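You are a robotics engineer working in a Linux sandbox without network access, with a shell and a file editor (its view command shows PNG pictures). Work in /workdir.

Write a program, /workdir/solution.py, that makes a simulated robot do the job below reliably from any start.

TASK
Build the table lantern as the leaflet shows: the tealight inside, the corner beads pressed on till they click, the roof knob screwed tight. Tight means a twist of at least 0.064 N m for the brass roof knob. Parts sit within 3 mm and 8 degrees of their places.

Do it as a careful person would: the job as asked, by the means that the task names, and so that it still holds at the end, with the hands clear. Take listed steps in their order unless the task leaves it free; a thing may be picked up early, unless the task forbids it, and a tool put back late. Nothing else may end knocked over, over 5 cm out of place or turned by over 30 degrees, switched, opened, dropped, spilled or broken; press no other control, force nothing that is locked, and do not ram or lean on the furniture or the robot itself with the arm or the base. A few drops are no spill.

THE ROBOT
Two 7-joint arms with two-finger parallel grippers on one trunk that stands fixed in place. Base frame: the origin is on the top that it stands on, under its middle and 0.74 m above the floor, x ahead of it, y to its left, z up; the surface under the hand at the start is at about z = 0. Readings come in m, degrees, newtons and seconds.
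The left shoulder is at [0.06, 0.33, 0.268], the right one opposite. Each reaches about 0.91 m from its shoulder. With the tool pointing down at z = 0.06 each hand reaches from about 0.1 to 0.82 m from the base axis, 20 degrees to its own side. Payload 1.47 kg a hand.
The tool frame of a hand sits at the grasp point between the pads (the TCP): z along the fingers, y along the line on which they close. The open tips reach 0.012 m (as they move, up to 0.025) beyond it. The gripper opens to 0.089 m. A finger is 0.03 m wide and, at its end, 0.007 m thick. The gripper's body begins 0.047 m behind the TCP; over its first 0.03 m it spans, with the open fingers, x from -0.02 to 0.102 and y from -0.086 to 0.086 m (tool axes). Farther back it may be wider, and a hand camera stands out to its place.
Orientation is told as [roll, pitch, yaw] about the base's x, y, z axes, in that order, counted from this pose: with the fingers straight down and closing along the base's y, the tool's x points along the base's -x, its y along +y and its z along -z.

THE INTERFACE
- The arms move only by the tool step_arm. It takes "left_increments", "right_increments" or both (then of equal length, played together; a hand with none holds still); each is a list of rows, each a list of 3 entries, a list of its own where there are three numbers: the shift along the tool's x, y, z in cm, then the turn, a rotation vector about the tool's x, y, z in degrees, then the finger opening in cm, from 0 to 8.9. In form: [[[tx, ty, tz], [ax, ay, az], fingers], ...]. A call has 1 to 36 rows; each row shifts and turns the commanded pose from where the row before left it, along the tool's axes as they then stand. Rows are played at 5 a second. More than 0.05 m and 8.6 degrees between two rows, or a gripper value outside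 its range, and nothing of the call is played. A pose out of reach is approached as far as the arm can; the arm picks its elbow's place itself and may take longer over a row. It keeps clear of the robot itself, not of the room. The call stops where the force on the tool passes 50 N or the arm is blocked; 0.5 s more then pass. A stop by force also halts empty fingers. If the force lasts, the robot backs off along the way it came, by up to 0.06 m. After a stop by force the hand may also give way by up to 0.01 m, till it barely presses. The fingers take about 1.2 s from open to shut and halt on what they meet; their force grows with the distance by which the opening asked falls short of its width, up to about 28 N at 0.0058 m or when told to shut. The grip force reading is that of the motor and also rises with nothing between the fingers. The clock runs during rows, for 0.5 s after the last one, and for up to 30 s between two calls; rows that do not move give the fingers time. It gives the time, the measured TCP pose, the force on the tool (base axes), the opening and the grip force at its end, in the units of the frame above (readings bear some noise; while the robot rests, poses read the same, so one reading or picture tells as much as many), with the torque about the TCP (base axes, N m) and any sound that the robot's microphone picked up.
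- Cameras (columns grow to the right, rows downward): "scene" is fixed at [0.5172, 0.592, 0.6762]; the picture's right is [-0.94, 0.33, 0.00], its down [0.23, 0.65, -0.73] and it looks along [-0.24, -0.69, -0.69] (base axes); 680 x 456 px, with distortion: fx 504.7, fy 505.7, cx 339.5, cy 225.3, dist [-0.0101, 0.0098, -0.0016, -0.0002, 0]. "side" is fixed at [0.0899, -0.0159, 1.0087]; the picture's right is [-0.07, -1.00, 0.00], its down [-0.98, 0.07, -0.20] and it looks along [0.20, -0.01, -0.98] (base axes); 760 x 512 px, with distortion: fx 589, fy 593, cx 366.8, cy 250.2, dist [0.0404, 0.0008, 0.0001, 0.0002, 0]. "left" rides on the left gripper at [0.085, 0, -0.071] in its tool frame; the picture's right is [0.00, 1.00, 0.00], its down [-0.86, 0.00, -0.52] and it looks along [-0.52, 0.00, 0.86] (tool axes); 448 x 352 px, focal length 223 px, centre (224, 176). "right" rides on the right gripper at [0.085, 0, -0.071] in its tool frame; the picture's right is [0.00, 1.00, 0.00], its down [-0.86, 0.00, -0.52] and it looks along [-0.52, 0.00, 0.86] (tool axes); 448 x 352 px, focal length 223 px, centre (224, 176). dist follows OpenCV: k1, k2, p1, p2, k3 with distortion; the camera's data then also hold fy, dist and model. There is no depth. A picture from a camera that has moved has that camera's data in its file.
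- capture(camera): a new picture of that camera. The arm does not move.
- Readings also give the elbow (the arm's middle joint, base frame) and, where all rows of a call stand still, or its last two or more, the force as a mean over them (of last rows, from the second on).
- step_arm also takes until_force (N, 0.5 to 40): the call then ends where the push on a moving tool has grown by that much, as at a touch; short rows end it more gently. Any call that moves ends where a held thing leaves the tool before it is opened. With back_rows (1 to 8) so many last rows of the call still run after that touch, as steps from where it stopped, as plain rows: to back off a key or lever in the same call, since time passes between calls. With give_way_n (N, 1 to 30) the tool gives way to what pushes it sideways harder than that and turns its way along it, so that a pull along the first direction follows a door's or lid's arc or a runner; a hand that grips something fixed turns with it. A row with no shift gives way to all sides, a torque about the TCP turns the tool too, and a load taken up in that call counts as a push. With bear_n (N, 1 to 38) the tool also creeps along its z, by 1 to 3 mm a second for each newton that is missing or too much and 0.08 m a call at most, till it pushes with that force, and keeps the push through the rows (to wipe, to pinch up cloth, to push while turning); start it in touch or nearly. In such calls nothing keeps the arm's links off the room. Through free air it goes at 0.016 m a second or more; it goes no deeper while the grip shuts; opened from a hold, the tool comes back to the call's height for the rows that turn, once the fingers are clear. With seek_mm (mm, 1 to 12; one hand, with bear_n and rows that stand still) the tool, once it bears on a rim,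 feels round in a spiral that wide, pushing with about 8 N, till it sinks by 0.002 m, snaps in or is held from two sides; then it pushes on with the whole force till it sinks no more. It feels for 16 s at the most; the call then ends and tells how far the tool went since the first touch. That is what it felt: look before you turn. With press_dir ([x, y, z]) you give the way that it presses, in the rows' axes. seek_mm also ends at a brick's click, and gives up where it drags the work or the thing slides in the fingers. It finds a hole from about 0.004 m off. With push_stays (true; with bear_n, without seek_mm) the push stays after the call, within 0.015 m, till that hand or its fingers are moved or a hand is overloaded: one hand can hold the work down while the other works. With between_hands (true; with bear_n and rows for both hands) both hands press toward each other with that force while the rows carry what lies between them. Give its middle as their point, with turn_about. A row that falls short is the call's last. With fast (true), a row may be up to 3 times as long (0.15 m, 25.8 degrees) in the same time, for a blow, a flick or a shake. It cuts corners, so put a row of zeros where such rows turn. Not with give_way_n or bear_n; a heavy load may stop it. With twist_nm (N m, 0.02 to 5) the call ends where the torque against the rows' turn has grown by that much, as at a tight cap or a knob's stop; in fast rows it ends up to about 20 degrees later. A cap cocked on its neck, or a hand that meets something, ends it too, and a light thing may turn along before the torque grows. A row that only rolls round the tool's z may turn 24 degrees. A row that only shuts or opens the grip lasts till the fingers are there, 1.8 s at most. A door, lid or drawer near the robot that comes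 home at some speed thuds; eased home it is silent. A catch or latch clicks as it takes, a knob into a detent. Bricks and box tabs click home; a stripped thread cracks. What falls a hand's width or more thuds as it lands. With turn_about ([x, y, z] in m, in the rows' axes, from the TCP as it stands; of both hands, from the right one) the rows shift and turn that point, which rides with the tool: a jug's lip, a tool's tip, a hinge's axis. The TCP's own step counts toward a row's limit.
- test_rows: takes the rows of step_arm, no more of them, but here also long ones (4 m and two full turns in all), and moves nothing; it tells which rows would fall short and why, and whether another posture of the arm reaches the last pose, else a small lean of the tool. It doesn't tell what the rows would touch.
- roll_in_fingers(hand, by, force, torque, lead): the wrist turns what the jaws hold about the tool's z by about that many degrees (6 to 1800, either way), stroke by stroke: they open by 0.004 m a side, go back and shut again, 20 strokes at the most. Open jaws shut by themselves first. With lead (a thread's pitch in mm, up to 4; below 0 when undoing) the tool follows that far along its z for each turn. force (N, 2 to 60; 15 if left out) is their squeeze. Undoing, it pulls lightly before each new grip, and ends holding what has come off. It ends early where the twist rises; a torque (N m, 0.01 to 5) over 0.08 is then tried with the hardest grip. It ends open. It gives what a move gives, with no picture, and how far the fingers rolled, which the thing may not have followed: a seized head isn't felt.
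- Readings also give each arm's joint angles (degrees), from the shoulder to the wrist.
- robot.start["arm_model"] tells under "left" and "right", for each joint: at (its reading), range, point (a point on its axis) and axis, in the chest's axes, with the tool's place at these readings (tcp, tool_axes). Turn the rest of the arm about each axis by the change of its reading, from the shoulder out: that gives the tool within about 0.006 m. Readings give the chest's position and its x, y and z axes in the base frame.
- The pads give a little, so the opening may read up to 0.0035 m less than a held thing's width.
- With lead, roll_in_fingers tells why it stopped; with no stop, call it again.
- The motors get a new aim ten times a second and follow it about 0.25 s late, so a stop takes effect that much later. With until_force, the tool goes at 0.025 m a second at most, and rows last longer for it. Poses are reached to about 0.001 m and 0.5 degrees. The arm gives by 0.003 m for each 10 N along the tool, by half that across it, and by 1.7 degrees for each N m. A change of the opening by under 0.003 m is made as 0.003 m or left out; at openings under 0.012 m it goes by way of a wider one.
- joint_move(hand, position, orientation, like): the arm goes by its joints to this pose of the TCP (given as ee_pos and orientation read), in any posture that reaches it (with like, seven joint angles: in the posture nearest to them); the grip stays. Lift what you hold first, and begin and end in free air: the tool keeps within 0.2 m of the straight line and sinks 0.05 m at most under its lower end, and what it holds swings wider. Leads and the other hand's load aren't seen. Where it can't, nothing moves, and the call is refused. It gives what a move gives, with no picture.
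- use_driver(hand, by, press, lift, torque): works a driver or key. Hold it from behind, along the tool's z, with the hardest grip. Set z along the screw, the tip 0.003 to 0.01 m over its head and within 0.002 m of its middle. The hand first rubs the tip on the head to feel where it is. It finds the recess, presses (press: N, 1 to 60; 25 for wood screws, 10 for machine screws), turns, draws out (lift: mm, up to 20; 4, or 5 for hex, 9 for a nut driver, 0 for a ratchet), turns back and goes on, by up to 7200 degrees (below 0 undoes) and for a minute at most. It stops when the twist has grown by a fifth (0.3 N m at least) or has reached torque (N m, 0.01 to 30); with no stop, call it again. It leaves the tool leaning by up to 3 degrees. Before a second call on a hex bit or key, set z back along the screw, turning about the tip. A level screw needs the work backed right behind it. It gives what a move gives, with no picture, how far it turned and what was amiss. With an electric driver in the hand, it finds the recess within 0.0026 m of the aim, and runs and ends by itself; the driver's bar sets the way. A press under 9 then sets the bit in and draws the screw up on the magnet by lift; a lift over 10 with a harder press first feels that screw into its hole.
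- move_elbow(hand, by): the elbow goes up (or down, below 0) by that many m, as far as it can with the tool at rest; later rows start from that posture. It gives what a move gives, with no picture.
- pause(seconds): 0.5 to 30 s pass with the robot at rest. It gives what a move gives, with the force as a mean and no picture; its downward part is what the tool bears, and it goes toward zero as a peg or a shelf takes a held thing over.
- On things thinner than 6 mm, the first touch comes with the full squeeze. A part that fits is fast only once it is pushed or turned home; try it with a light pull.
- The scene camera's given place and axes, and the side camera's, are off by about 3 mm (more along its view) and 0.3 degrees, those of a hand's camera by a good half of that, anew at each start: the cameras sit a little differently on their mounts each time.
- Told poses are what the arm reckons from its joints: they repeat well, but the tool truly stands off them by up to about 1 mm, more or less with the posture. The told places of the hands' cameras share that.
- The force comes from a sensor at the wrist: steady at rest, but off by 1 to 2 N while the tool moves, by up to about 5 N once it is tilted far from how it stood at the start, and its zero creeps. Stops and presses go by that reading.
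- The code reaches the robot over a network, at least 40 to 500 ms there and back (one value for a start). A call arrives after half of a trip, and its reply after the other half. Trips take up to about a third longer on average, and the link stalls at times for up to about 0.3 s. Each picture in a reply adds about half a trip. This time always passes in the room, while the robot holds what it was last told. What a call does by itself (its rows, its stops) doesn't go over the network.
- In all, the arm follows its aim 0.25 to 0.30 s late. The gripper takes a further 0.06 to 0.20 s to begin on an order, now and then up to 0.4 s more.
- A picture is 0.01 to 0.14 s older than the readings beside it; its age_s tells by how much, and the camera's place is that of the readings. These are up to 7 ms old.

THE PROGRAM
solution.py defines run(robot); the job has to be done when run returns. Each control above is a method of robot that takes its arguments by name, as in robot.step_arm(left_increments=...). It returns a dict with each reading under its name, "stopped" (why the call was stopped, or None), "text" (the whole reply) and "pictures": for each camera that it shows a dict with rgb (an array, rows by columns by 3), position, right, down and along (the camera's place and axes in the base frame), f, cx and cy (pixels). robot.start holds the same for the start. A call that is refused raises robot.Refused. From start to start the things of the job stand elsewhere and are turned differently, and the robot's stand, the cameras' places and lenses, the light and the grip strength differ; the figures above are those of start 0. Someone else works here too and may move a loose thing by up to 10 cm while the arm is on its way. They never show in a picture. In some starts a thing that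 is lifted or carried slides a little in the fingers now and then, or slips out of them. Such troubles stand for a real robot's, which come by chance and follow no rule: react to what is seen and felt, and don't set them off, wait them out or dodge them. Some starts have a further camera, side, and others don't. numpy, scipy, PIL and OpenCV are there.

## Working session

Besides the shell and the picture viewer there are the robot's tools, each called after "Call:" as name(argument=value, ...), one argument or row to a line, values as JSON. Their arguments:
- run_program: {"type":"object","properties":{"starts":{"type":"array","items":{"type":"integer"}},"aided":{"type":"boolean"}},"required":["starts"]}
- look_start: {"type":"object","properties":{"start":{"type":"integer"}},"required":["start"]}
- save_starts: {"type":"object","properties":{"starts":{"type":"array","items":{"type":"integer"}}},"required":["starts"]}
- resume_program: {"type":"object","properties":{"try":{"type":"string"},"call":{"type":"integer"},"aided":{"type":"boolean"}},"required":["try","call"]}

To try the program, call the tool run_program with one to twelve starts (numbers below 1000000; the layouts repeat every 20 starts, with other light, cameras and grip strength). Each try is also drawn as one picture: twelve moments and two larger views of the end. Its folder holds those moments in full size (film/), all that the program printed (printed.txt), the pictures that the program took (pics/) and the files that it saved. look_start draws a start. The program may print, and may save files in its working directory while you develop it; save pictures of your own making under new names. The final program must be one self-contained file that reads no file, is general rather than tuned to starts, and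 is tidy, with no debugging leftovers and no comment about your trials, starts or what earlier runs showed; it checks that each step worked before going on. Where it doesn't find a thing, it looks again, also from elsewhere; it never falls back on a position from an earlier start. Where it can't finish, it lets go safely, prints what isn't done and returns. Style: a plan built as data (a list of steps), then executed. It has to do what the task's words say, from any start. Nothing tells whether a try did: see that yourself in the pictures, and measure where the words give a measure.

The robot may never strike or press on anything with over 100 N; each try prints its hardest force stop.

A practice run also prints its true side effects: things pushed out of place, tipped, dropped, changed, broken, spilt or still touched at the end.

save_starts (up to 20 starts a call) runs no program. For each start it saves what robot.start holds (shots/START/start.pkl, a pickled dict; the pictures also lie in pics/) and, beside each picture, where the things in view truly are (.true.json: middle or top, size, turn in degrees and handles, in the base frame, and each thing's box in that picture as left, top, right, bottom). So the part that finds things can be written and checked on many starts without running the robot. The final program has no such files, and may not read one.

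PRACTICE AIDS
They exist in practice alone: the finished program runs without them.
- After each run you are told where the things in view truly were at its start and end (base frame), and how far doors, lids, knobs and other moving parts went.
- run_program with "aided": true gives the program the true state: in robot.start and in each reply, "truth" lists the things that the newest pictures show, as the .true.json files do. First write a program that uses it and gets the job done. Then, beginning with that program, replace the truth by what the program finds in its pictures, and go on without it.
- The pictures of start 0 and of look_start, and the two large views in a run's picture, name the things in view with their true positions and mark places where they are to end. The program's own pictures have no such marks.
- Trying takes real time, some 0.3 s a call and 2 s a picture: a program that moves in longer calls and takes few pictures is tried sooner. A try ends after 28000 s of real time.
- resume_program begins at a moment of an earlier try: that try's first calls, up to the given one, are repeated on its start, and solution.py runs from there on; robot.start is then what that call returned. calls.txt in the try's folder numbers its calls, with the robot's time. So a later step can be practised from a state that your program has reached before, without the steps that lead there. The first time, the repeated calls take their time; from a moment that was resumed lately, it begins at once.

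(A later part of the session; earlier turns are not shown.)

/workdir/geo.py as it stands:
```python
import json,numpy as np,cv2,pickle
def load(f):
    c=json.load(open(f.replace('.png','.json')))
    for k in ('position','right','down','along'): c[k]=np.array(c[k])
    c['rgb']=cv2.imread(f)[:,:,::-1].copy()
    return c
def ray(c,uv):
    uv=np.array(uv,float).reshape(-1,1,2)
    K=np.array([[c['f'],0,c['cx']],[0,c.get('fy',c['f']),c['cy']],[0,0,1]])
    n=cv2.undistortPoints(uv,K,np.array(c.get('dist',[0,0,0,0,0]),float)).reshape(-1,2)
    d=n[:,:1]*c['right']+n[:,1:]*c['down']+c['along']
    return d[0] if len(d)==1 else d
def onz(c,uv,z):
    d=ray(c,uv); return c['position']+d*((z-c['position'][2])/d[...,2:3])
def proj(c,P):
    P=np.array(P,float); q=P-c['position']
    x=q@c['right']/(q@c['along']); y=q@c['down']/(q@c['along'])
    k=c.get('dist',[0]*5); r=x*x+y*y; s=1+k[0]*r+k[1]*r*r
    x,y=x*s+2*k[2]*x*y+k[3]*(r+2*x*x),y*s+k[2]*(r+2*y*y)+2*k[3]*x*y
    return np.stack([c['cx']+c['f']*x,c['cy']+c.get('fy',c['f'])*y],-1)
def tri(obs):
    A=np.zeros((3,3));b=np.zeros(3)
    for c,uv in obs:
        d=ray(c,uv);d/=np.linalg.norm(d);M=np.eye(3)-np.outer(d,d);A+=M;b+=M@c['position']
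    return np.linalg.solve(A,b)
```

```bash
cd /workdir && cat src/c_view.py src/d_parts.py src/e_find.py
```

```text
# ---------------------------------------------------------------- measuring by edges

# An edge sample is a point, its direction with the thing's inside to the left, and a tint:
# the mix of red, green and blue in which the inside is the brighter, or ANY.
ANY, REDDER, YELLOWER, WHITER = (0, 0, 0), (1, 0, 0), (0, 0, -1), (.5, 0, .5)
BRASSY, COPPERY = (1, 0, -1), (1, -1, 0)


def line(a, b, tint, step=3.0):
    a, b = vec(*a), vec(*b)
    count = max(2, int(norm(b - a) / step))
    points = a + (np.arange(count)[:, None] + .5) / count * (b - a)
    return np.stack(np.broadcast_arrays(points, (b - a) / norm(b - a), vec(*tint)), 1)


def ring(middle, radius, tint, count=24, axes=np.eye(3)):
    angles = np.arange(count) * 2 * np.pi / count
    out = np.stack([np.cos(angles), np.sin(angles), 0 * angles], 1)
    return np.stack(np.broadcast_arrays(vec(*middle) + radius * out @ axes.T,
                                        np.cross(UP, out) @ axes.T, vec(*tint)), 1)


def square(half, z, tint, trim=1.0, step=3.0):
    return around(line((half, trim - half, z), (half, half - trim, z), tint, step))


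def hole(edges):
    return edges * vec(1, -1, 1)[:, None]


def flanks(eye, x, y, radius, zs, tint, step=4.0):
    """The two sides of an upright cylinder as the eye sees it."""
    across = rz(heading(eye - (x, y, 0)))[:, 1] * radius
    low, high = vec(x, y, zs[0]), vec(x, y, zs[1])
    return np.concatenate([line(low + across, high + across, tint, step),
                           line(high - across, low - across, tint, step)])


def drum(eye, radius, height, tint):
    """The outline of an upright cylinder as the eye sees it."""
    top, foot = ring((0, 0, height), radius, tint, 40), ring((0, 0, 0), radius, tint, 40)
    return np.where(foot[:, :1] @ eye[:, None] > radius ** 2, foot, top)


def outline(eye, block, tint, step=3.0):
    """The edges of a box that stand out against what lies behind it."""
    middle, half, edges = block[0, 0], block[0, 4], []
    for k in range(3):
        along, first, second = np.roll(np.eye(3), -k, 0)
        for a, b in ((first, second), (second, -first), (-first, -second), (-second, first)):
            corner = middle + (a + b) * half
            facing = [(eye - corner) @ side > 0 for side in (a, b)]
            if facing[0] != facing[1]:
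                reach = along * (half - 1) * (1 if facing[0] else -1)
                edges.append(line(corner - reach, corner + reach, tint, step))
    return np.concatenate(edges)


def ball(eye, middle, radius, tint):
    """The outline of a ball as the eye sees it."""
    toward = (eye - middle) / norm(eye - middle)
    across = rz(heading(toward))[:, 1]
    return ring(middle, radius * (1 + .5 * (radius / norm(eye - middle)) ** 2), tint, 28,
                np.stack([across, np.cross(toward, across), toward], 1))


# Hue, saturation and brightness, once the table's felt has set the white balance.
COLOURS = {"felt": ((72, 160), (.1, .34), (50, 225)),
           "wood": ((28, 70), (.07, .78), (135, 999)),
           "white": ((-60, 300), (0, .22), (160, 999)),
           "copper": ((14, 33), (.5, 1), (70, 999)),
           "brass": ((30, 58), (.45, 1), (50, 999)),
           "red": ((-20, 14), (.55, 1), (50, 999)),
           "yellow": ((37, 62), (.44, 1), (90, 999)),
           "green": ((72, 150), (.35, 1), (45, 200)),
           "blue": ((200, 250), (.25, 1), (45, 999)),
           "any": ((-60, 300), (0, 1), (0, 9999))}
FELT = vec(128, 150, 123)
TABLE = lattice(np.arange(-40, 720, 4), np.arange(-680, 440, 4), 0)


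def bits_of(colours):
    return sum(1 << list(COLOURS).index(name) for name in colours.split())


class View:
    """A picture of a hand's camera."""

    def __init__(self, hand, picture):
        self.hand = hand
        self.image = picture["rgb"].astype(np.float32)
        u, _, v = np.linalg.svd(np.array([picture["right"], picture["down"], picture["along"]]).T)
        self.told = Pose(1000 * np.array(picture["position"]), u @ v)
        self.focal, self.middle = picture["f"], vec(picture["cx"] - .5, picture["cy"] - .5)
        self.tool = hand.pose
        self.fingers = placed(fingers(hand.width), hand.pose)

    def colours(self):
        """For each pixel one bit per colour; no bit on the border and on the gripper."""
        image = cv2.GaussianBlur(self.image, (3, 3), .6) + 1
        shown = np.zeros(image.shape[:2], np.uint8)
        shown[1:-18, 1:-1] = 1
        for block in self.fingers:
            cv2.fillConvexPoly(shown, cv2.convexHull(np.int32(self.pixels(corners(block)) + .5)), 0)
        spots = self.spots(TABLE)
        table = np.vstack([image[spots][shown[spots] > 0], FELT])
        greenness = table[:, 1] / table[:, 0]
        felt = np.median(table[greenness >= np.percentile(greenness, 60)], 0)
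        hsv = cv2.cvtColor(np.float32(image * FELT / felt), cv2.COLOR_RGB2HSV)
        hsv[..., 0] = (hsv[..., 0] + 60) % 360 - 60
        bits = sum(((hsv >= np.transpose(limits)[0]) & (hsv <= np.transpose(limits)[1])).all(2) << bit
                   for bit, limits in enumerate(COLOURS.values()))
        return np.where(bits & 1, bits_of("felt any"), bits) * shown

    @property
    def camera(self):
        return self.told.nudged(self.hand.mount)

    def pixels(self, points, camera=None):
        seen = (camera or self.camera).inverse().at(points)
        return self.middle + self.focal * seen[..., :2] / np.maximum(seen[..., 2:], 1)

    def spots(self, points):
        """The rows and columns of the pixels nearest to the points."""
        pixels = np.clip(self.pixels(points) + .5, 0, vec(*self.image.shape[1::-1]) - 1).astype(int)
        return pixels[..., 1], pixels[..., 0]

    def shows(self, points, colours):
        """Which points the picture shows in one of the colours, and which it shows at all."""
        bits = self.colours[self.spots(points)]
        return bits & bits_of(colours) > 0, bits > 0

    def sees(self, points, blinds=None):
        """Which points are in the picture and not behind the fingers or the blinds."""
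        pixels = self.pixels(points)
        inside = ((pixels > 3) & (pixels < vec(*self.image.shape[1::-1]) - (4, 18))).all(1)
        solid = self.fingers if blinds is None else np.concatenate([self.fingers, blinds])
        return inside & ~hidden(points, self.camera.p, solid)

    def match(self, edges, reach):
        """For each sample the nearest strong edge: its pixel, its normal and whether there is one."""
        pixels = self.pixels(edges[:, 0])
        along = self.pixels(edges[:, 0] + .1 * edges[:, 1]) - pixels
        along /= np.linalg.norm(along, axis=1)[:, None] + 1e-12
        out = along[:, ::-1] * (-1, 1)
        steps = np.arange(-reach - 1, reach + 1.01, .25)
        grid = (pixels[:, None, None] + steps[:, None, None] * out[:, None, None]
                + vec(-.8, 0, .8)[:, None] * along[:, None, None]).reshape(len(edges), -1, 2)
        profile = cv2.remap(self.image, grid.astype(np.float32), None, cv2.INTER_CUBIC,
                            borderMode=cv2.BORDER_REPLICATE).reshape(len(edges), -1, 3, 3).mean(2)
        fall, steps = profile[:, :-6] - profile[:, 6:], steps[3:-3]
        strength = np.where(edges[:, 2].any(1)[:, None], np.einsum("psc,pc->ps", fall, edges[:, 2]),
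                            .7 * np.linalg.norm(fall, axis=2))
        before, here, after = strength[:, :-2], strength[:, 1:-1], strength[:, 2:]
        peaks = np.where((here >= before) & (here > after), here, 0)
        best = np.arange(len(edges)), np.argmax(peaks * np.exp(-.5 * (steps[1:-1] / reach) ** 2), 1)
        bend = np.minimum(before[best] - 2 * here[best] + after[best], -1e-6)
        offset = steps[1:-1][best[1]] + np.clip((before[best] - after[best]) / bend / 8, -.25, .25)
        return pixels + offset[:, None] * out, out, peaks[best] > 8


def fit(edges_for, pose, views, spread, reaches=(4, 3, 2, 1.5), blinds=None, mount_spread=0):
    """Lays a thing's edges on the pictures.

    Gives its pose and the share of its visible edges that are where they belong. With a
    mount_spread it also learns how the camera sits on the hand.
    """
    spread = np.r_[spread, mount_spread * vec(1, 1, 1, .1, .1, .1), .3]
    free = np.flatnonzero(spread)
    hand, x, share = views[0].hand, np.zeros(13), 0.0
    mount = hand.mount
    for reach in reaches:
        now, matches, visible = pose.nudged(x[:6]), [], 0
        for view in views:
            edges = edges_for(now.inverse().at(view.camera.p))
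            edges = edges[view.sees(now.at(edges[:, 0]), blinds)]
            visible += len(edges)
            if len(edges):
                pixels, out, found = view.match(placed(edges, now), reach)
                matches.append((view, edges[found], pixels[found], out[found]))
        if sum(len(match[1]) for match in matches) < 8:
            return pose, 0.0

        def misses(x):
            at = pose.nudged(x[:6])
            return np.concatenate([
                ((view.pixels(at.at(edges[:, 0]), view.told.nudged(mount + x[6:12])) - pixels) * out).sum(1)
                + x[12] for view, edges, pixels, out in matches])

        for _ in range(3):
            miss = misses(x)
            slope = np.stack([(misses(x + 1e-3 * np.eye(13)[k]) - miss) / 1e-3 for k in free], 1)
            weight = 2 / (1 + (4 * miss / reach) ** 2) ** 1.5
            prior = 1 / spread[free] ** 2
            x[free] -= np.linalg.solve(slope.T @ (slope * weight[:, None]) + np.diag(prior),
                                       slope.T @ (weight * miss) + prior * x[free])
        hand.mount = mount + x[6:12]
        share = (abs(misses(x)) < .7).sum() / visible
    return pose.nudged(x[:6]), share


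# ---------------------------------------------------------------- the parts

# A part's frame lies in the middle of its underside, with z up.
ROD, ROD_TOP, BASE_TOP, BEAD_HEIGHT = 50.0, 132.0, 18.0, 15.0
CORNERS = [(ROD, ROD), (-ROD, ROD), (-ROD, -ROD), (ROD, -ROD)]


@dataclass(frozen=True)
class Grip:
    """Where the finger tips go, the width that they meet there and the turns about z that will do."""
    tips: tuple
    width: float
    opening: float
    turns: tuple = (0,)


@dataclass(eq=False)
class Kind:
    """A sort of part. A sign is points, colours and whether the points show them; the first sign lies on the part."""
    name: str
    solid: np.ndarray
    edges: Callable
    signs: list
    grip: Grip = None
    symmetry: float = 0    # the least turn that leaves it the same; 0 for a round part
    rest: float = 0        # how high it stands when it is laid out
    turns: range = range(1)    # the turns at which it is looked for
    stances: tuple = ((0, 0, 0),)   # turns that only a close look tells apart
    lean: float = .3       # how far it may lean where it stands
    swing: float = 2       # how much of a swing between the pads a picture can tell
    sunk: float = -1       # how deep it stands in its rack
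    vivid: bool = False    # its tint stands out against anything, not just against the felt

    def edges_in_rack(self, eye):
        edges = self.edges(eye)
        return edges[edges[:, 0, 2] > self.sunk]


def slab(half, zs):
    return box((-half, half), (-half, half), zs)


def on_ring(radius, z, count=16):
    return ring((0, 0, z), radius, ANY, count)[:, 0]


def on_disc(radius, z):
    return np.vstack([on_ring(radius, z, 8), on_ring(radius / 2, z, 4)])


def on_square(half, z, step=20):
    return square(half, z, ANY, 0, step)[:, 0]


def base_edges(eye):
    recess = placed(hole(square(10.8, BASE_TOP, REDDER, 2.5)), upright(ROD, ROD))
    rods = [flanks(eye, x, y, 2, (30, ROD_TOP - 6), YELLOWER) for x, y in CORNERS]
    return np.concatenate([square(69, BASE_TOP, REDDER, 7), around(recess),
                           hole(ring((0, 0, BASE_TOP), 23.4, REDDER, 36))] + rods)


def post_edges(eye):
    """A post's grooves face -x and -y."""
    z = 100
    plain = line((10, -9, z), (10, 9, z), ANY, 1.5)
    grooved = np.concatenate([line((-10, a, z), (-10, b, z), ANY, 1.2) for a, b in ((9, 3), (-3, -9))]
                             + [line((-9, 2, z), (-7, 2, z), ANY, .7), line((-7, -2, z), (-9, -2, z), ANY, .7),
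                                line((-6, 1, z), (-6, -1, z), ANY, .7)])
    sides = outline(eye, POST.solid, ANY, 6)
    return np.concatenate([around(np.concatenate([plain, grooved]), 2), hole(ring((0, 0, z), 2.4, REDDER, 16)),
                           sides[sides[:, 0, 2] < z - .1]])


def frame_edges(eye):
    return np.concatenate([square(64, 9, REDDER, 6), hole(square(40, 9, REDDER, 4)),
                           around(hole(ring((ROD, ROD, 9), 2.5, REDDER, 12)))])


def roof_edges(eye):
    eave = [line((47, -34, 7.3), (47, 34, 7.3), COPPERY), line((46, 36, 7.3), (36, 46, 7.3), COPPERY, 2)]
    return np.concatenate([around(np.concatenate(eave)), ring((0, 0, 50), 12, ANY)])


def panel(colour, tint):
    def border(x, z):
        return np.vstack([lattice((-x, x), 0, np.linspace(20, 85, 6)), lattice(np.linspace(-30, 30, 6), 0, z)])

    def edges(eye):
        """Seen edge on, only its corners tell where it is, so they count five times."""
        every = outline(eye, pane, tint, 10)
        tops = [line((x, -.5, 95), (x, .5, 95), ANY) for x in (-43.5, 43.5)]
        every = np.concatenate([every[(every[:, 1, 1] == 0) | (every[:, 0, 2] < 95)]] + tops)
        return np.repeat(every, np.where(every[:, 1, 1], 5, 1), 0)

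    pane = box((-43.5, 43.5), (-1.5, 1.5), (0, 95))
    return Kind(colour + " panel", pane, edges, [(border(38, 85), colour, True), (border(52, 105), colour, False)],
                Grip((0, 0, 71), 3, 30), symmetry=180, rest=4, turns=range(0, 180, 6),
                stances=((0, 0, 0), (4, 0, 0), (-4, 0, 0)), lean=2, sunk=12, vivid=True)


BASE = Kind("base", np.concatenate([slab(69, (0, BASE_TOP)), around(box((48, 52), (48, 52), (0, ROD_TOP)))]),
            base_edges,
            [(lattice((-62, -20, 20, 62), (-62, -20, 20, 62), BASE_TOP), "wood white", True),
             (on_square(77, 14), "felt", True)], symmetry=90, turns=range(0, 90, 5))
DISH = Kind("dish", column(22.5, (0, 14)), lambda eye: drum(eye, 22.5, 14, BRASSY),
            [(on_disc(17, 10), "brass wood white", True), (on_ring(20, 12), "brass", True),
             (on_ring(29, 7), "felt", True)], Grip((0, 0, 6.5), 45, 62), swing=.3)
TEALIGHT = Kind("tealight", column(19, (0, 17)), lambda eye: drum(eye, 19, 17, WHITER),
                [(on_disc(15, 17), "white", True), (on_ring(26, 10), "felt", True)], Grip((0, 0, 11.5), 38, 56), swing=.3)
POST = Kind("post", slab(10, (0, 100)), post_edges,
            [(lattice((-5, 5), (-5, 5), (25, 50, 75, 96)), "wood brass", True),
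             (on_square(16, 100, 8), "wood brass", False)],
            Grip((0, 0, 73), 20, 36, (0, 90, 180, 270)), symmetry=360, rest=12,
            stances=tuple(lattice(0, 0, np.arange(0, 360, 22.5))))
RED, YELLOW = panel("red", (1, -1, 0)), panel("yellow", (0, 1, -1))
GREEN, BLUE = panel("green", (-.5, 1, -.5)), panel("blue", (-.5, -.5, 1))
FRAME = Kind("frame", around(box((40, 64), (-40, 64), (0, 9))), frame_edges,
             [(np.vstack([on_square(46, 9, 30), on_square(58, 9)]), "wood white", True),
              (lattice((-25, 0, 25), (-25, 0, 25), 9), "wood white", False), (on_square(72, 9), "wood white", False)],
             Grip((52, 0, 1.5), 24, 44, (90, 270)), symmetry=90, rest=14, turns=range(0, 90, 5))
BEAD = Kind("bead", column(8, (0, 15)), lambda eye: ball(eye, vec(0, 0, 7), 8.5, WHITER),
            [(on_disc(5, 7), "white wood", True), (on_ring(13, 7), "felt", True)], Grip((0, 0, 1.5), 16, 32), swing=0)
ROOF = Kind("roof", np.concatenate([around(box((-47, 47), (-35, 35), (0, 10)), 2), slab(34, (10, 20)),
                                    slab(23, (20, 30)), column(12, (30, 50)), slab(2, (50, 58))]), roof_edges,
            [(np.vstack([on_square(39, 12), on_square(25, 25, 25)]), "copper", True), (on_square(55, 7), "felt", True)],
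            Grip((0, 0, 37), 24, 44, (0, 30, 60)), symmetry=90, turns=range(0, 90, 6))
KNOB = Kind("knob", column(9.5, (0, 17.5)), lambda eye: ball(eye, vec(0, 0, 8), 9.6, BRASSY),
            [(on_disc(6, 8), "brass", True), (on_ring(15, 8), "felt", True)], Grip((0, 0, 2), 19.5, 36), swing=0)

# The posts come in a row on a dark board.
PEGS = lattice((-81, -27, 27, 81), 0, POST.rest)
BOARD = box((-104, 104), (-28.5, 28.5), (0, POST.rest))
RACK = Kind("post rack", BOARD,
            lambda eye: np.concatenate([outline(eye, BOARD, ANY, 6)]
                                       + [placed(square(10, 100, REDDER), Pose(peg)) for peg in PEGS]),
            [(np.vstack([PEGS + z * UP for z in (20, 45, 70, 95)]), "wood brass", True),
             (lattice(np.linspace(-98, 98, 9), (-21, 21), POST.rest), "felt wood white", False),
             (np.vstack([lattice(np.linspace(-98, 98, 9), (-35, 35), 6), lattice((-111, 111), (-18, 0, 18), 6)]), "felt", True)],
            symmetry=180, turns=range(0, 180, 4))

# The leaflet leans away from its lower edge.
LEAN = Pose(R=rot((0, -60, 0)))
LEAFLET = Kind("leaflet", placed(box((0, 297), (-210, 210), (-6, 0)), LEAN),
               lambda eye: placed(outline(LEAN.inverse().at(eye), box((0, 297), (-210, 210), (-1, 0)), WHITER, 10), LEAN),
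               [(LEAN.at(np.vstack([lattice(8, np.linspace(-200, 200, 21), 0), lattice((40, 80), (-200, 200), 0)])),
                 "white wood", True), (lattice(-6, np.linspace(-200, 200, 21), 0), "white wood", False),
                (LEAN.at(lattice((10, 30, 50), (-220, 220), 0)), "felt", True)], symmetry=360, turns=range(-12, 13, 2))


@dataclass(eq=False)
class Part:
    kind: Kind
    pose: Pose

    @property
    def solid(self):
        return placed(self.kind.solid, self.pose)

    def edges(self, eye):
        return placed(self.kind.edges(self.pose.inverse().at(eye)), self.pose)


def solid_of(parts):
    return np.concatenate([np.zeros((0, 5, 3))] + [part.solid for part in parts])


def edges_of(parts, among):
    """The edges of some parts of an assembly, without those that later parts cover."""
    def edges(eye):
        each = [part.edges(eye) for part in parts]
        covers = [grown(solid_of(among[among.index(part) + 1:]), 1.5) for part in parts]
        return np.concatenate([own[~inside(own[:, 0], cover)] for own, cover in zip(each, covers)])
    return edges


# ---------------------------------------------------------------- finding by colour

CELL, RIM = 3.0, 80
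GRID = lattice(np.arange(-60 - RIM * CELL, 720 + RIM * CELL, CELL),
               np.arange(-700 - RIM * CELL, 460 + RIM * CELL, CELL), 0)
GRID = GRID.reshape(-1, len(set(GRID[:, 0])), 3)
PLACES = GRID[RIM:-RIM, RIM:-RIM]


def shares(layers, points):
    """For each place on the table, the share of the points that fall on set cells of their layers."""
    rows, columns = PLACES.shape[:2]
    total = np.zeros((rows, columns), np.uint8)
    for (x, y), layer in zip(np.rint(points[:, :2] / CELL).astype(int) + RIM, layers):
        total += layer[y:y + rows, x:x + columns]
    return total.astype(np.float32) / len(points)


def likeness(kind, views):
    """For each place the turn at which the pictures show the kind's signs best, and how well.

    Felt that any picture shows through the part speaks against it.
    """
    @functools.cache
    def seen(view, z):
        return view.colours[view.spots(GRID + (z + kind.rest) * UP)]

    @functools.cache
    def layer(view, z, colours, wanted):
        return np.uint8((seen(view, z) > 0) & ((seen(view, z) & bits_of(colours) > 0) == wanted))

    def share(view, yaw, points, colours, wanted=True):
        return shares([layer(view, round(z), colours, wanted) for z in points[:, 2]], points @ rz(yaw).T)

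    body, results = kind.signs[0][0], []
    for yaw in kind.turns:
        scores = [np.prod([share(view, yaw, *sign) / np.maximum(share(view, yaw, sign[0], "any"), .8)
                           for sign in kind.signs], 0) for view in views]
        sightings = sum(share(view, yaw, body, "any") for view in views)
        see_through = np.max([share(view, yaw, body, "felt") for view in views], 0)
        results.append((np.max(scores, 0) + sum(scores) / np.maximum(sightings, 1)) / 2 * (1 - see_through))
    return np.take(kind.turns, np.argmax(results, 0)), np.max(results, 0)


def candidates(kind, views, most):
    """The poses at which the pictures show the kind's colours best, each with its likeness."""
    yaws, scores = (a.ravel() for a in likeness(kind, views))
    places = PLACES.reshape(-1, 3) + kind.rest * UP
    for _ in range(most):
        best = scores.argmax()
        if scores[best] < .2:
            return
        distance = np.linalg.norm(places - places[best], axis=1)
        weight = np.maximum(scores - .85 * scores[best], 0) * (distance < 10)
        yield upright(*(weight @ places / weight.sum()), yaws[best]), scores[best]
        scores[distance < 22] = 0
```

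```bash
cd /workdir && cat dev.py mk.sh tl.sh lg.sh dbg.py
```

```text
# ======== development logging (not part of the final program)
import pickle,time as _time
np.set_printoptions(precision=2,suppress=True,linewidth=200)
_log=open('log.txt','w');_st={'t':0,'n':0,'job':None,'step':''};_print=print
def L(*a): _print('%5.0f'%_st['t'],*a,file=_log,flush=True)
def print(*a): L('!!',*a);_print('t%.0f'%_st['t'],str(a[0])[:75]) if str(a[0])[:3] in('Not','The') else 0
def six(p): return np.r_[p.p,turn_of(rz(-p.yaw)@p.R)[:2],wrap(p.yaw)]
def sixt(p): return np.r_[p.p,turn_of(p.R)]
_read=Hand.read
def read(self,r):
    _read(self,r);_st['t']=r.get('t',0)
    x=[l for l in r['text'].split('\n') if not l.startswith(('left','right','chest','t:')) and l.strip()]
    x=' | '.join(x).replace("the force on the tool changed by as much as was asked; the commanded pose now lies on the row's line, as far along as the tool got",'TOUCH')
    if x and 'TOUCH' not in x[-8:]: L('   text',x[:330])
    if self.elbow[2]<330: L('   LOW ELBOW',self.side,self.elbow)
Hand.read=read
def look(self):
    r=self.robot.capture(camera=self.side);pic=r['pictures'][self.side];job=_st['job']
    rec=dict(pic,side=self.side,tool=(self.pose.p,self.pose.R),width=self.width,mount=self.mount,tag=_st['step'][:14],truth=r.get('truth'),t=_st['t'],
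      held=job.held and (job.held.kind.name,job.held.pose.p,job.held.pose.R),lantern=job.bench.lantern and (job.bench.lantern.p,job.bench.lantern.R),
      built=[(p.kind.name,p.pose.p,p.pose.R) for p in job.bench.built],loose=[(p.kind.name,p.pose.p,p.pose.R) for p in job.bench.loose])
    with open('views.pkl','ab') as f: pickle.dump(rec,f)
    L('  look',_st['n'],self.side[0],self.pose.p.round(),'yaw %.0f tilt %.0f'%(wrap(self.pose.yaw),tilt_of(self.pose)),'q7 %.0f/%.0f'%(self.joints[6],self.wrist(self.pose)),'elb %.0f'%self.elbow[2],'w %.1f'%self.width);_st['n']+=1
    return View(self,pic)
Hand.look=look
_fit=fit;_shares=[]
def fit(*a,**k):
    r=_fit(*a,**k);_shares.append(r[1]);return r
def _wrap(cls,name,after):
    f=getattr(cls,name)
    def g(self,*a,**k):
        _shares.clear();before=after(self,None,None,*a,**k);r='FAIL'
        try: r=f(self,*a,**k);return r
        finally: after(self,before if before is not None else 0,r,*a,**k)
    setattr(cls,name,g)
def sh(): return 'share %.2f (first %.2f)'%(max(_shares),_shares[0]) if _shares else ''
def a_measure(s,b,r,part,view,**k):
    if b is None: return part.pose
    L('    part',part.kind.name,six(b.inverse()@part.pose)[[0,1,5]],sh(),r or '')
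def a_lantern(s,b,r,*a,**k):
    if b is None: return s.bench.lantern
    L('    lantern',six(s.bench.lantern),sh(),s.hand.mount if k else '',r or '')
def a_held(s,b,r,*a,**k):
    if b is None: return s.held.pose
    P=Pose((0,0,18));L('    held',sixt(P.inverse()@s.held.pose@b.inverse()@P),sh(),r or '')
def a_lower(s,b,r,goal,*a,**k):
    if b is None: return 1
    L('    lower',r if r=='FAIL' else round(r,1),'off',(s.hand.pose.p-goal.p)[:2],'F',s.hand.reply[s.hand.side+'_force'],a,'stop' if s.hand.reply['stopped'] else 'free')
def a_find(s,b,r,kind,*a,**k):
    if b is None: return 1
    L('    find',kind.name,r if r=='FAIL' else [six(p.pose)[[0,1,5]].round().tolist() for p in r])
def a_line(s,b,r,step,goal):
    if b is None: return 1
    if r!='FAIL': L('    host shift',(s.bench.lantern@step.seat).inverse().at((r@s.held.pose).p),sh() and _shares[-1])
_wrap(Job,'measure',a_measure);_wrap(Job,'measure_lantern',a_lantern);_wrap(Job,'measure_held',a_held);_wrap(Job,'lower',a_lower);_wrap(Bench,'find',a_find);_wrap(Job,'line_up',a_line)
for _s in PLAN:
    def _a(job,step,f=_s.action):
        _st['job'],_st['step']=job,step.name;L('==',step.name);return f(job,step)
    _s.action=_a
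_reaches=Hand.reaches
def reaches(self,way):
    r=_reaches(self,way)
    if not r: L('    barred',self.side,way[-1].p.round(),'yaw %.0f tilt %.0f'%(wrap(way[-1].yaw),tilt_of(way[-1])))
    return r
Hand.reaches=reaches
_lg=Job.let_go
def let_go(self):
    _lg(self);self.hand.look()
Job.let_go=let_go
_do=Hand.do
def do(self,c,**k):
    r=_do(self,c,**k);L('    do',c,self.pose.p,'w %.1f'%self.width);return r
Hand.do=do
_move=Hand.move
def move(self,*a,**k):
    a0=self.aim;w0=self.width
    r=_move(self,*a,**k)
    with open('moves.pkl','ab') as f: pickle.dump(dict(t=_st['t'],side=self.side,a0=(a0.p,a0.R),goal=a and (a[-1].p,a[-1].R),pose=(self.pose.p,self.pose.R),stopped=r,k=k,F=self.reply[self.side+'_force'],T=self.reply[self.side+'_ft_torque'],w=self.width,G=self.reply[self.side+'_grip_force'],q=self.joints,elb=self.elbow,held=_st['job'].held and _st['job'].held.kind.name),f)
    if 'bear_n' in k: L('    bear',k['bear_n'],self.pose.p,'yaw %.1f'%self.pose.yaw,'twist',self.twist,self.reply[self.side+'_force'])
    return r
Hand.move=move
_run=run
def run(robot):
    t0=_time.time()
    try: _run(robot)
    except Exception as e:
        import traceback;L(traceback.format_exc());_print('CRASH',repr(e)[:200],traceback.extract_tb(e.__traceback__)[-1][1:3]);raise SystemExit(1)
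    finally: L('real %.0f s'%(_time.time()-t0))
#!/bin/bash
cd /workdir; if [ "$1" = final ]; then cat src/[a-g]_*.py > solution.py; else cat src/[a-g]_*.py dev.py > solution.py; fi; python -c "exec(open('solution.py').read().replace(\"open('log.txt','w')\",'None'))"
#!/bin/bash
# tl.sh RUN [context] [max]: troubles of a run with context
for d in runs/$1*; do echo "### $d $(tail -1 $d/log.txt)"; grep -B${2:-0} -m${3:-8} '!!' $d/log.txt | grep -v '^--' | sed 's/the force on the tool changed.*/TOUCH/; s/  */ /g' | cut -c1-${4:-150}; done
#!/bin/bash
# lg.sh RUN START t0 t1
awk -v a=$3 -v b=$4 '$1>=a && $1<=b' runs/$1_start$2/log.txt | sed 's/the force on the tool changed.*/TOUCH/; s/  */ /g; s/(first [0-9.]*)//' | cut -c1-${5:-170}
import glob,types,pickle,time
for f in sorted(glob.glob('/workdir/src/[a-g]_*.py')): exec(open(f).read())
from geo import load
from mont import mont
np.set_printoptions(precision=2,suppress=True,linewidth=170)
class FH:
    def __init__(s,mount=None): s.mount=np.zeros(6) if mount is None else np.array(mount,float);s.balance=np.ones(3)
def mkview(c,hand,width=88.9):
    if isinstance(c,str): c=load(c)
    hand.pose=Pose(1000*np.array(c['position']),np.array([c['right'],c['down'],c['along']]).T)@CAMERA_IN_TOOL.inverse();hand.width=width
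    return View(hand,c)
def overlay(v,fn,pose,k=4,blinds=None,crop=12,gain=1):
    im=cv2.resize(np.clip(v.image[:,:,::-1]*gain,0,255).astype(np.uint8),None,fx=k,fy=k,interpolation=cv2.INTER_CUBIC)
    E=placed(fn(pose.inverse().at(v.camera.p)),pose);P0=v.pixels(E[:,0]);E=E[v.sees(E[:,0],blinds)]
    if not len(E): return im[:50,:50]
    q,n,ok=v.match(E,1.5);P=v.pixels(E[:,0])
    for a,b,o in zip(P,q,ok): cv2.circle(im,tuple(np.round((a+.5)*k-.5).astype(int).tolist()),1,(255,0,0) if o and norm(a-b)<.7 else (0,0,255),-1)
    if crop is None: return im
    a=np.maximum((P.min(0)-crop)*k,0).astype(int);b=((P.max(0)+crop)*k).astype(int)
    return im[a[1]:b[1],a[0]:b[0]]
def six(p): return np.r_[p.p,turn_of(rz(-p.yaw)@p.R)[:2],wrap(p.yaw)]
def recs(run):
    out=[]
    with open(glob.glob(f'/workdir/runs/{run}*/views.pkl')[0],'rb') as f:
        while True:
            try: out.append(pickle.load(f))
            except EOFError: return out
def rview(r,H=None):
    H=H or FH(r['mount']);H.pose=Pose(*r['tool']);H.width=r['width'];return View(H,r)
def sheet(R,cols=4,scale=1,idx=None):
    idx=range(len(R)) if idx is None else idx
    mont([R[i]['rgb'][:,:,::-1].copy() for i in idx],'v/a.png',cols,scale,[f"{i} {R[i]['tag']}" for i in idx])
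CAMERA_IN_TOOL = Pose((85, 0, -71), np.array([[0, -.8556, -.5176], [1, 0, 0], [0, -.5176, .8556]]))
KINDS={k.name:k for k in (BASE,DISH,TEALIGHT,POST,RED,YELLOW,GREEN,BLUE,FRAME,BEAD,ROOF,KNOB,RACK,LEAFLET)}
def rbench(r):
    b=Bench();b.lantern=r['lantern'] and Pose(*r['lantern']);b.built=[Part(KINDS[n],Pose(p,R)) for n,p,R in r['built']];b.loose=[Part(KINDS[n],Pose(p,R)) for n,p,R in r['loose']]
    return b,r['held'] and Part(KINDS[r['held'][0]],Pose(*r['held'][1:]))
def crop(r,x0,y0,x1,y1,k=3): return cv2.resize(r['rgb'][y0:y1,x0:x1,::-1].copy(),None,fx=k,fy=k,interpolation=cv2.INTER_CUBIC)
def rjob(r,mount=None):
    j=Job.__new__(Job);v=rview(r,FH(mount) if mount is not None else None);j.hands=[v.hand];j.bench,j.held=rbench(r);return j,v
_fit0=fit;SH=[]
def fit(*a,**k):
    r=_fit0(*a,**k);SH.append((r[1],r[0]));return r
def best(): return max(SH,key=lambda a:a[0])
def moves(run):
    out=[]
    with open(glob.glob(f'/workdir/runs/{run}*/moves.pkl')[0],'rb') as f:
        while True:
            try: out.append(pickle.load(f))
            except EOFError: return out
def tsix(p): return np.r_[p.p,turn_of(rz(-p.yaw)@p.R@TOOL_DOWN)[:2],wrap(p.yaw)]
def showmoves(run,t0,t1):
    for m in moves(run):
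        if t0<=m['t']<=t1: print('%.0f'%m['t'],m['side'][0],'goal',tsix(Pose(*m['goal'])).round(1) if m['goal'] else None,'got',tsix(Pose(*m['pose'])).round(1),m['k'],(m['stopped'] or '')[:30],'F',m['F'],'w %.1f'%m['w'],'q',np.round(m['q']).astype(int),m['elb'].round())
```

```bash
cd /workdir && ./mk.sh && echo ok
```

```text
ok
```

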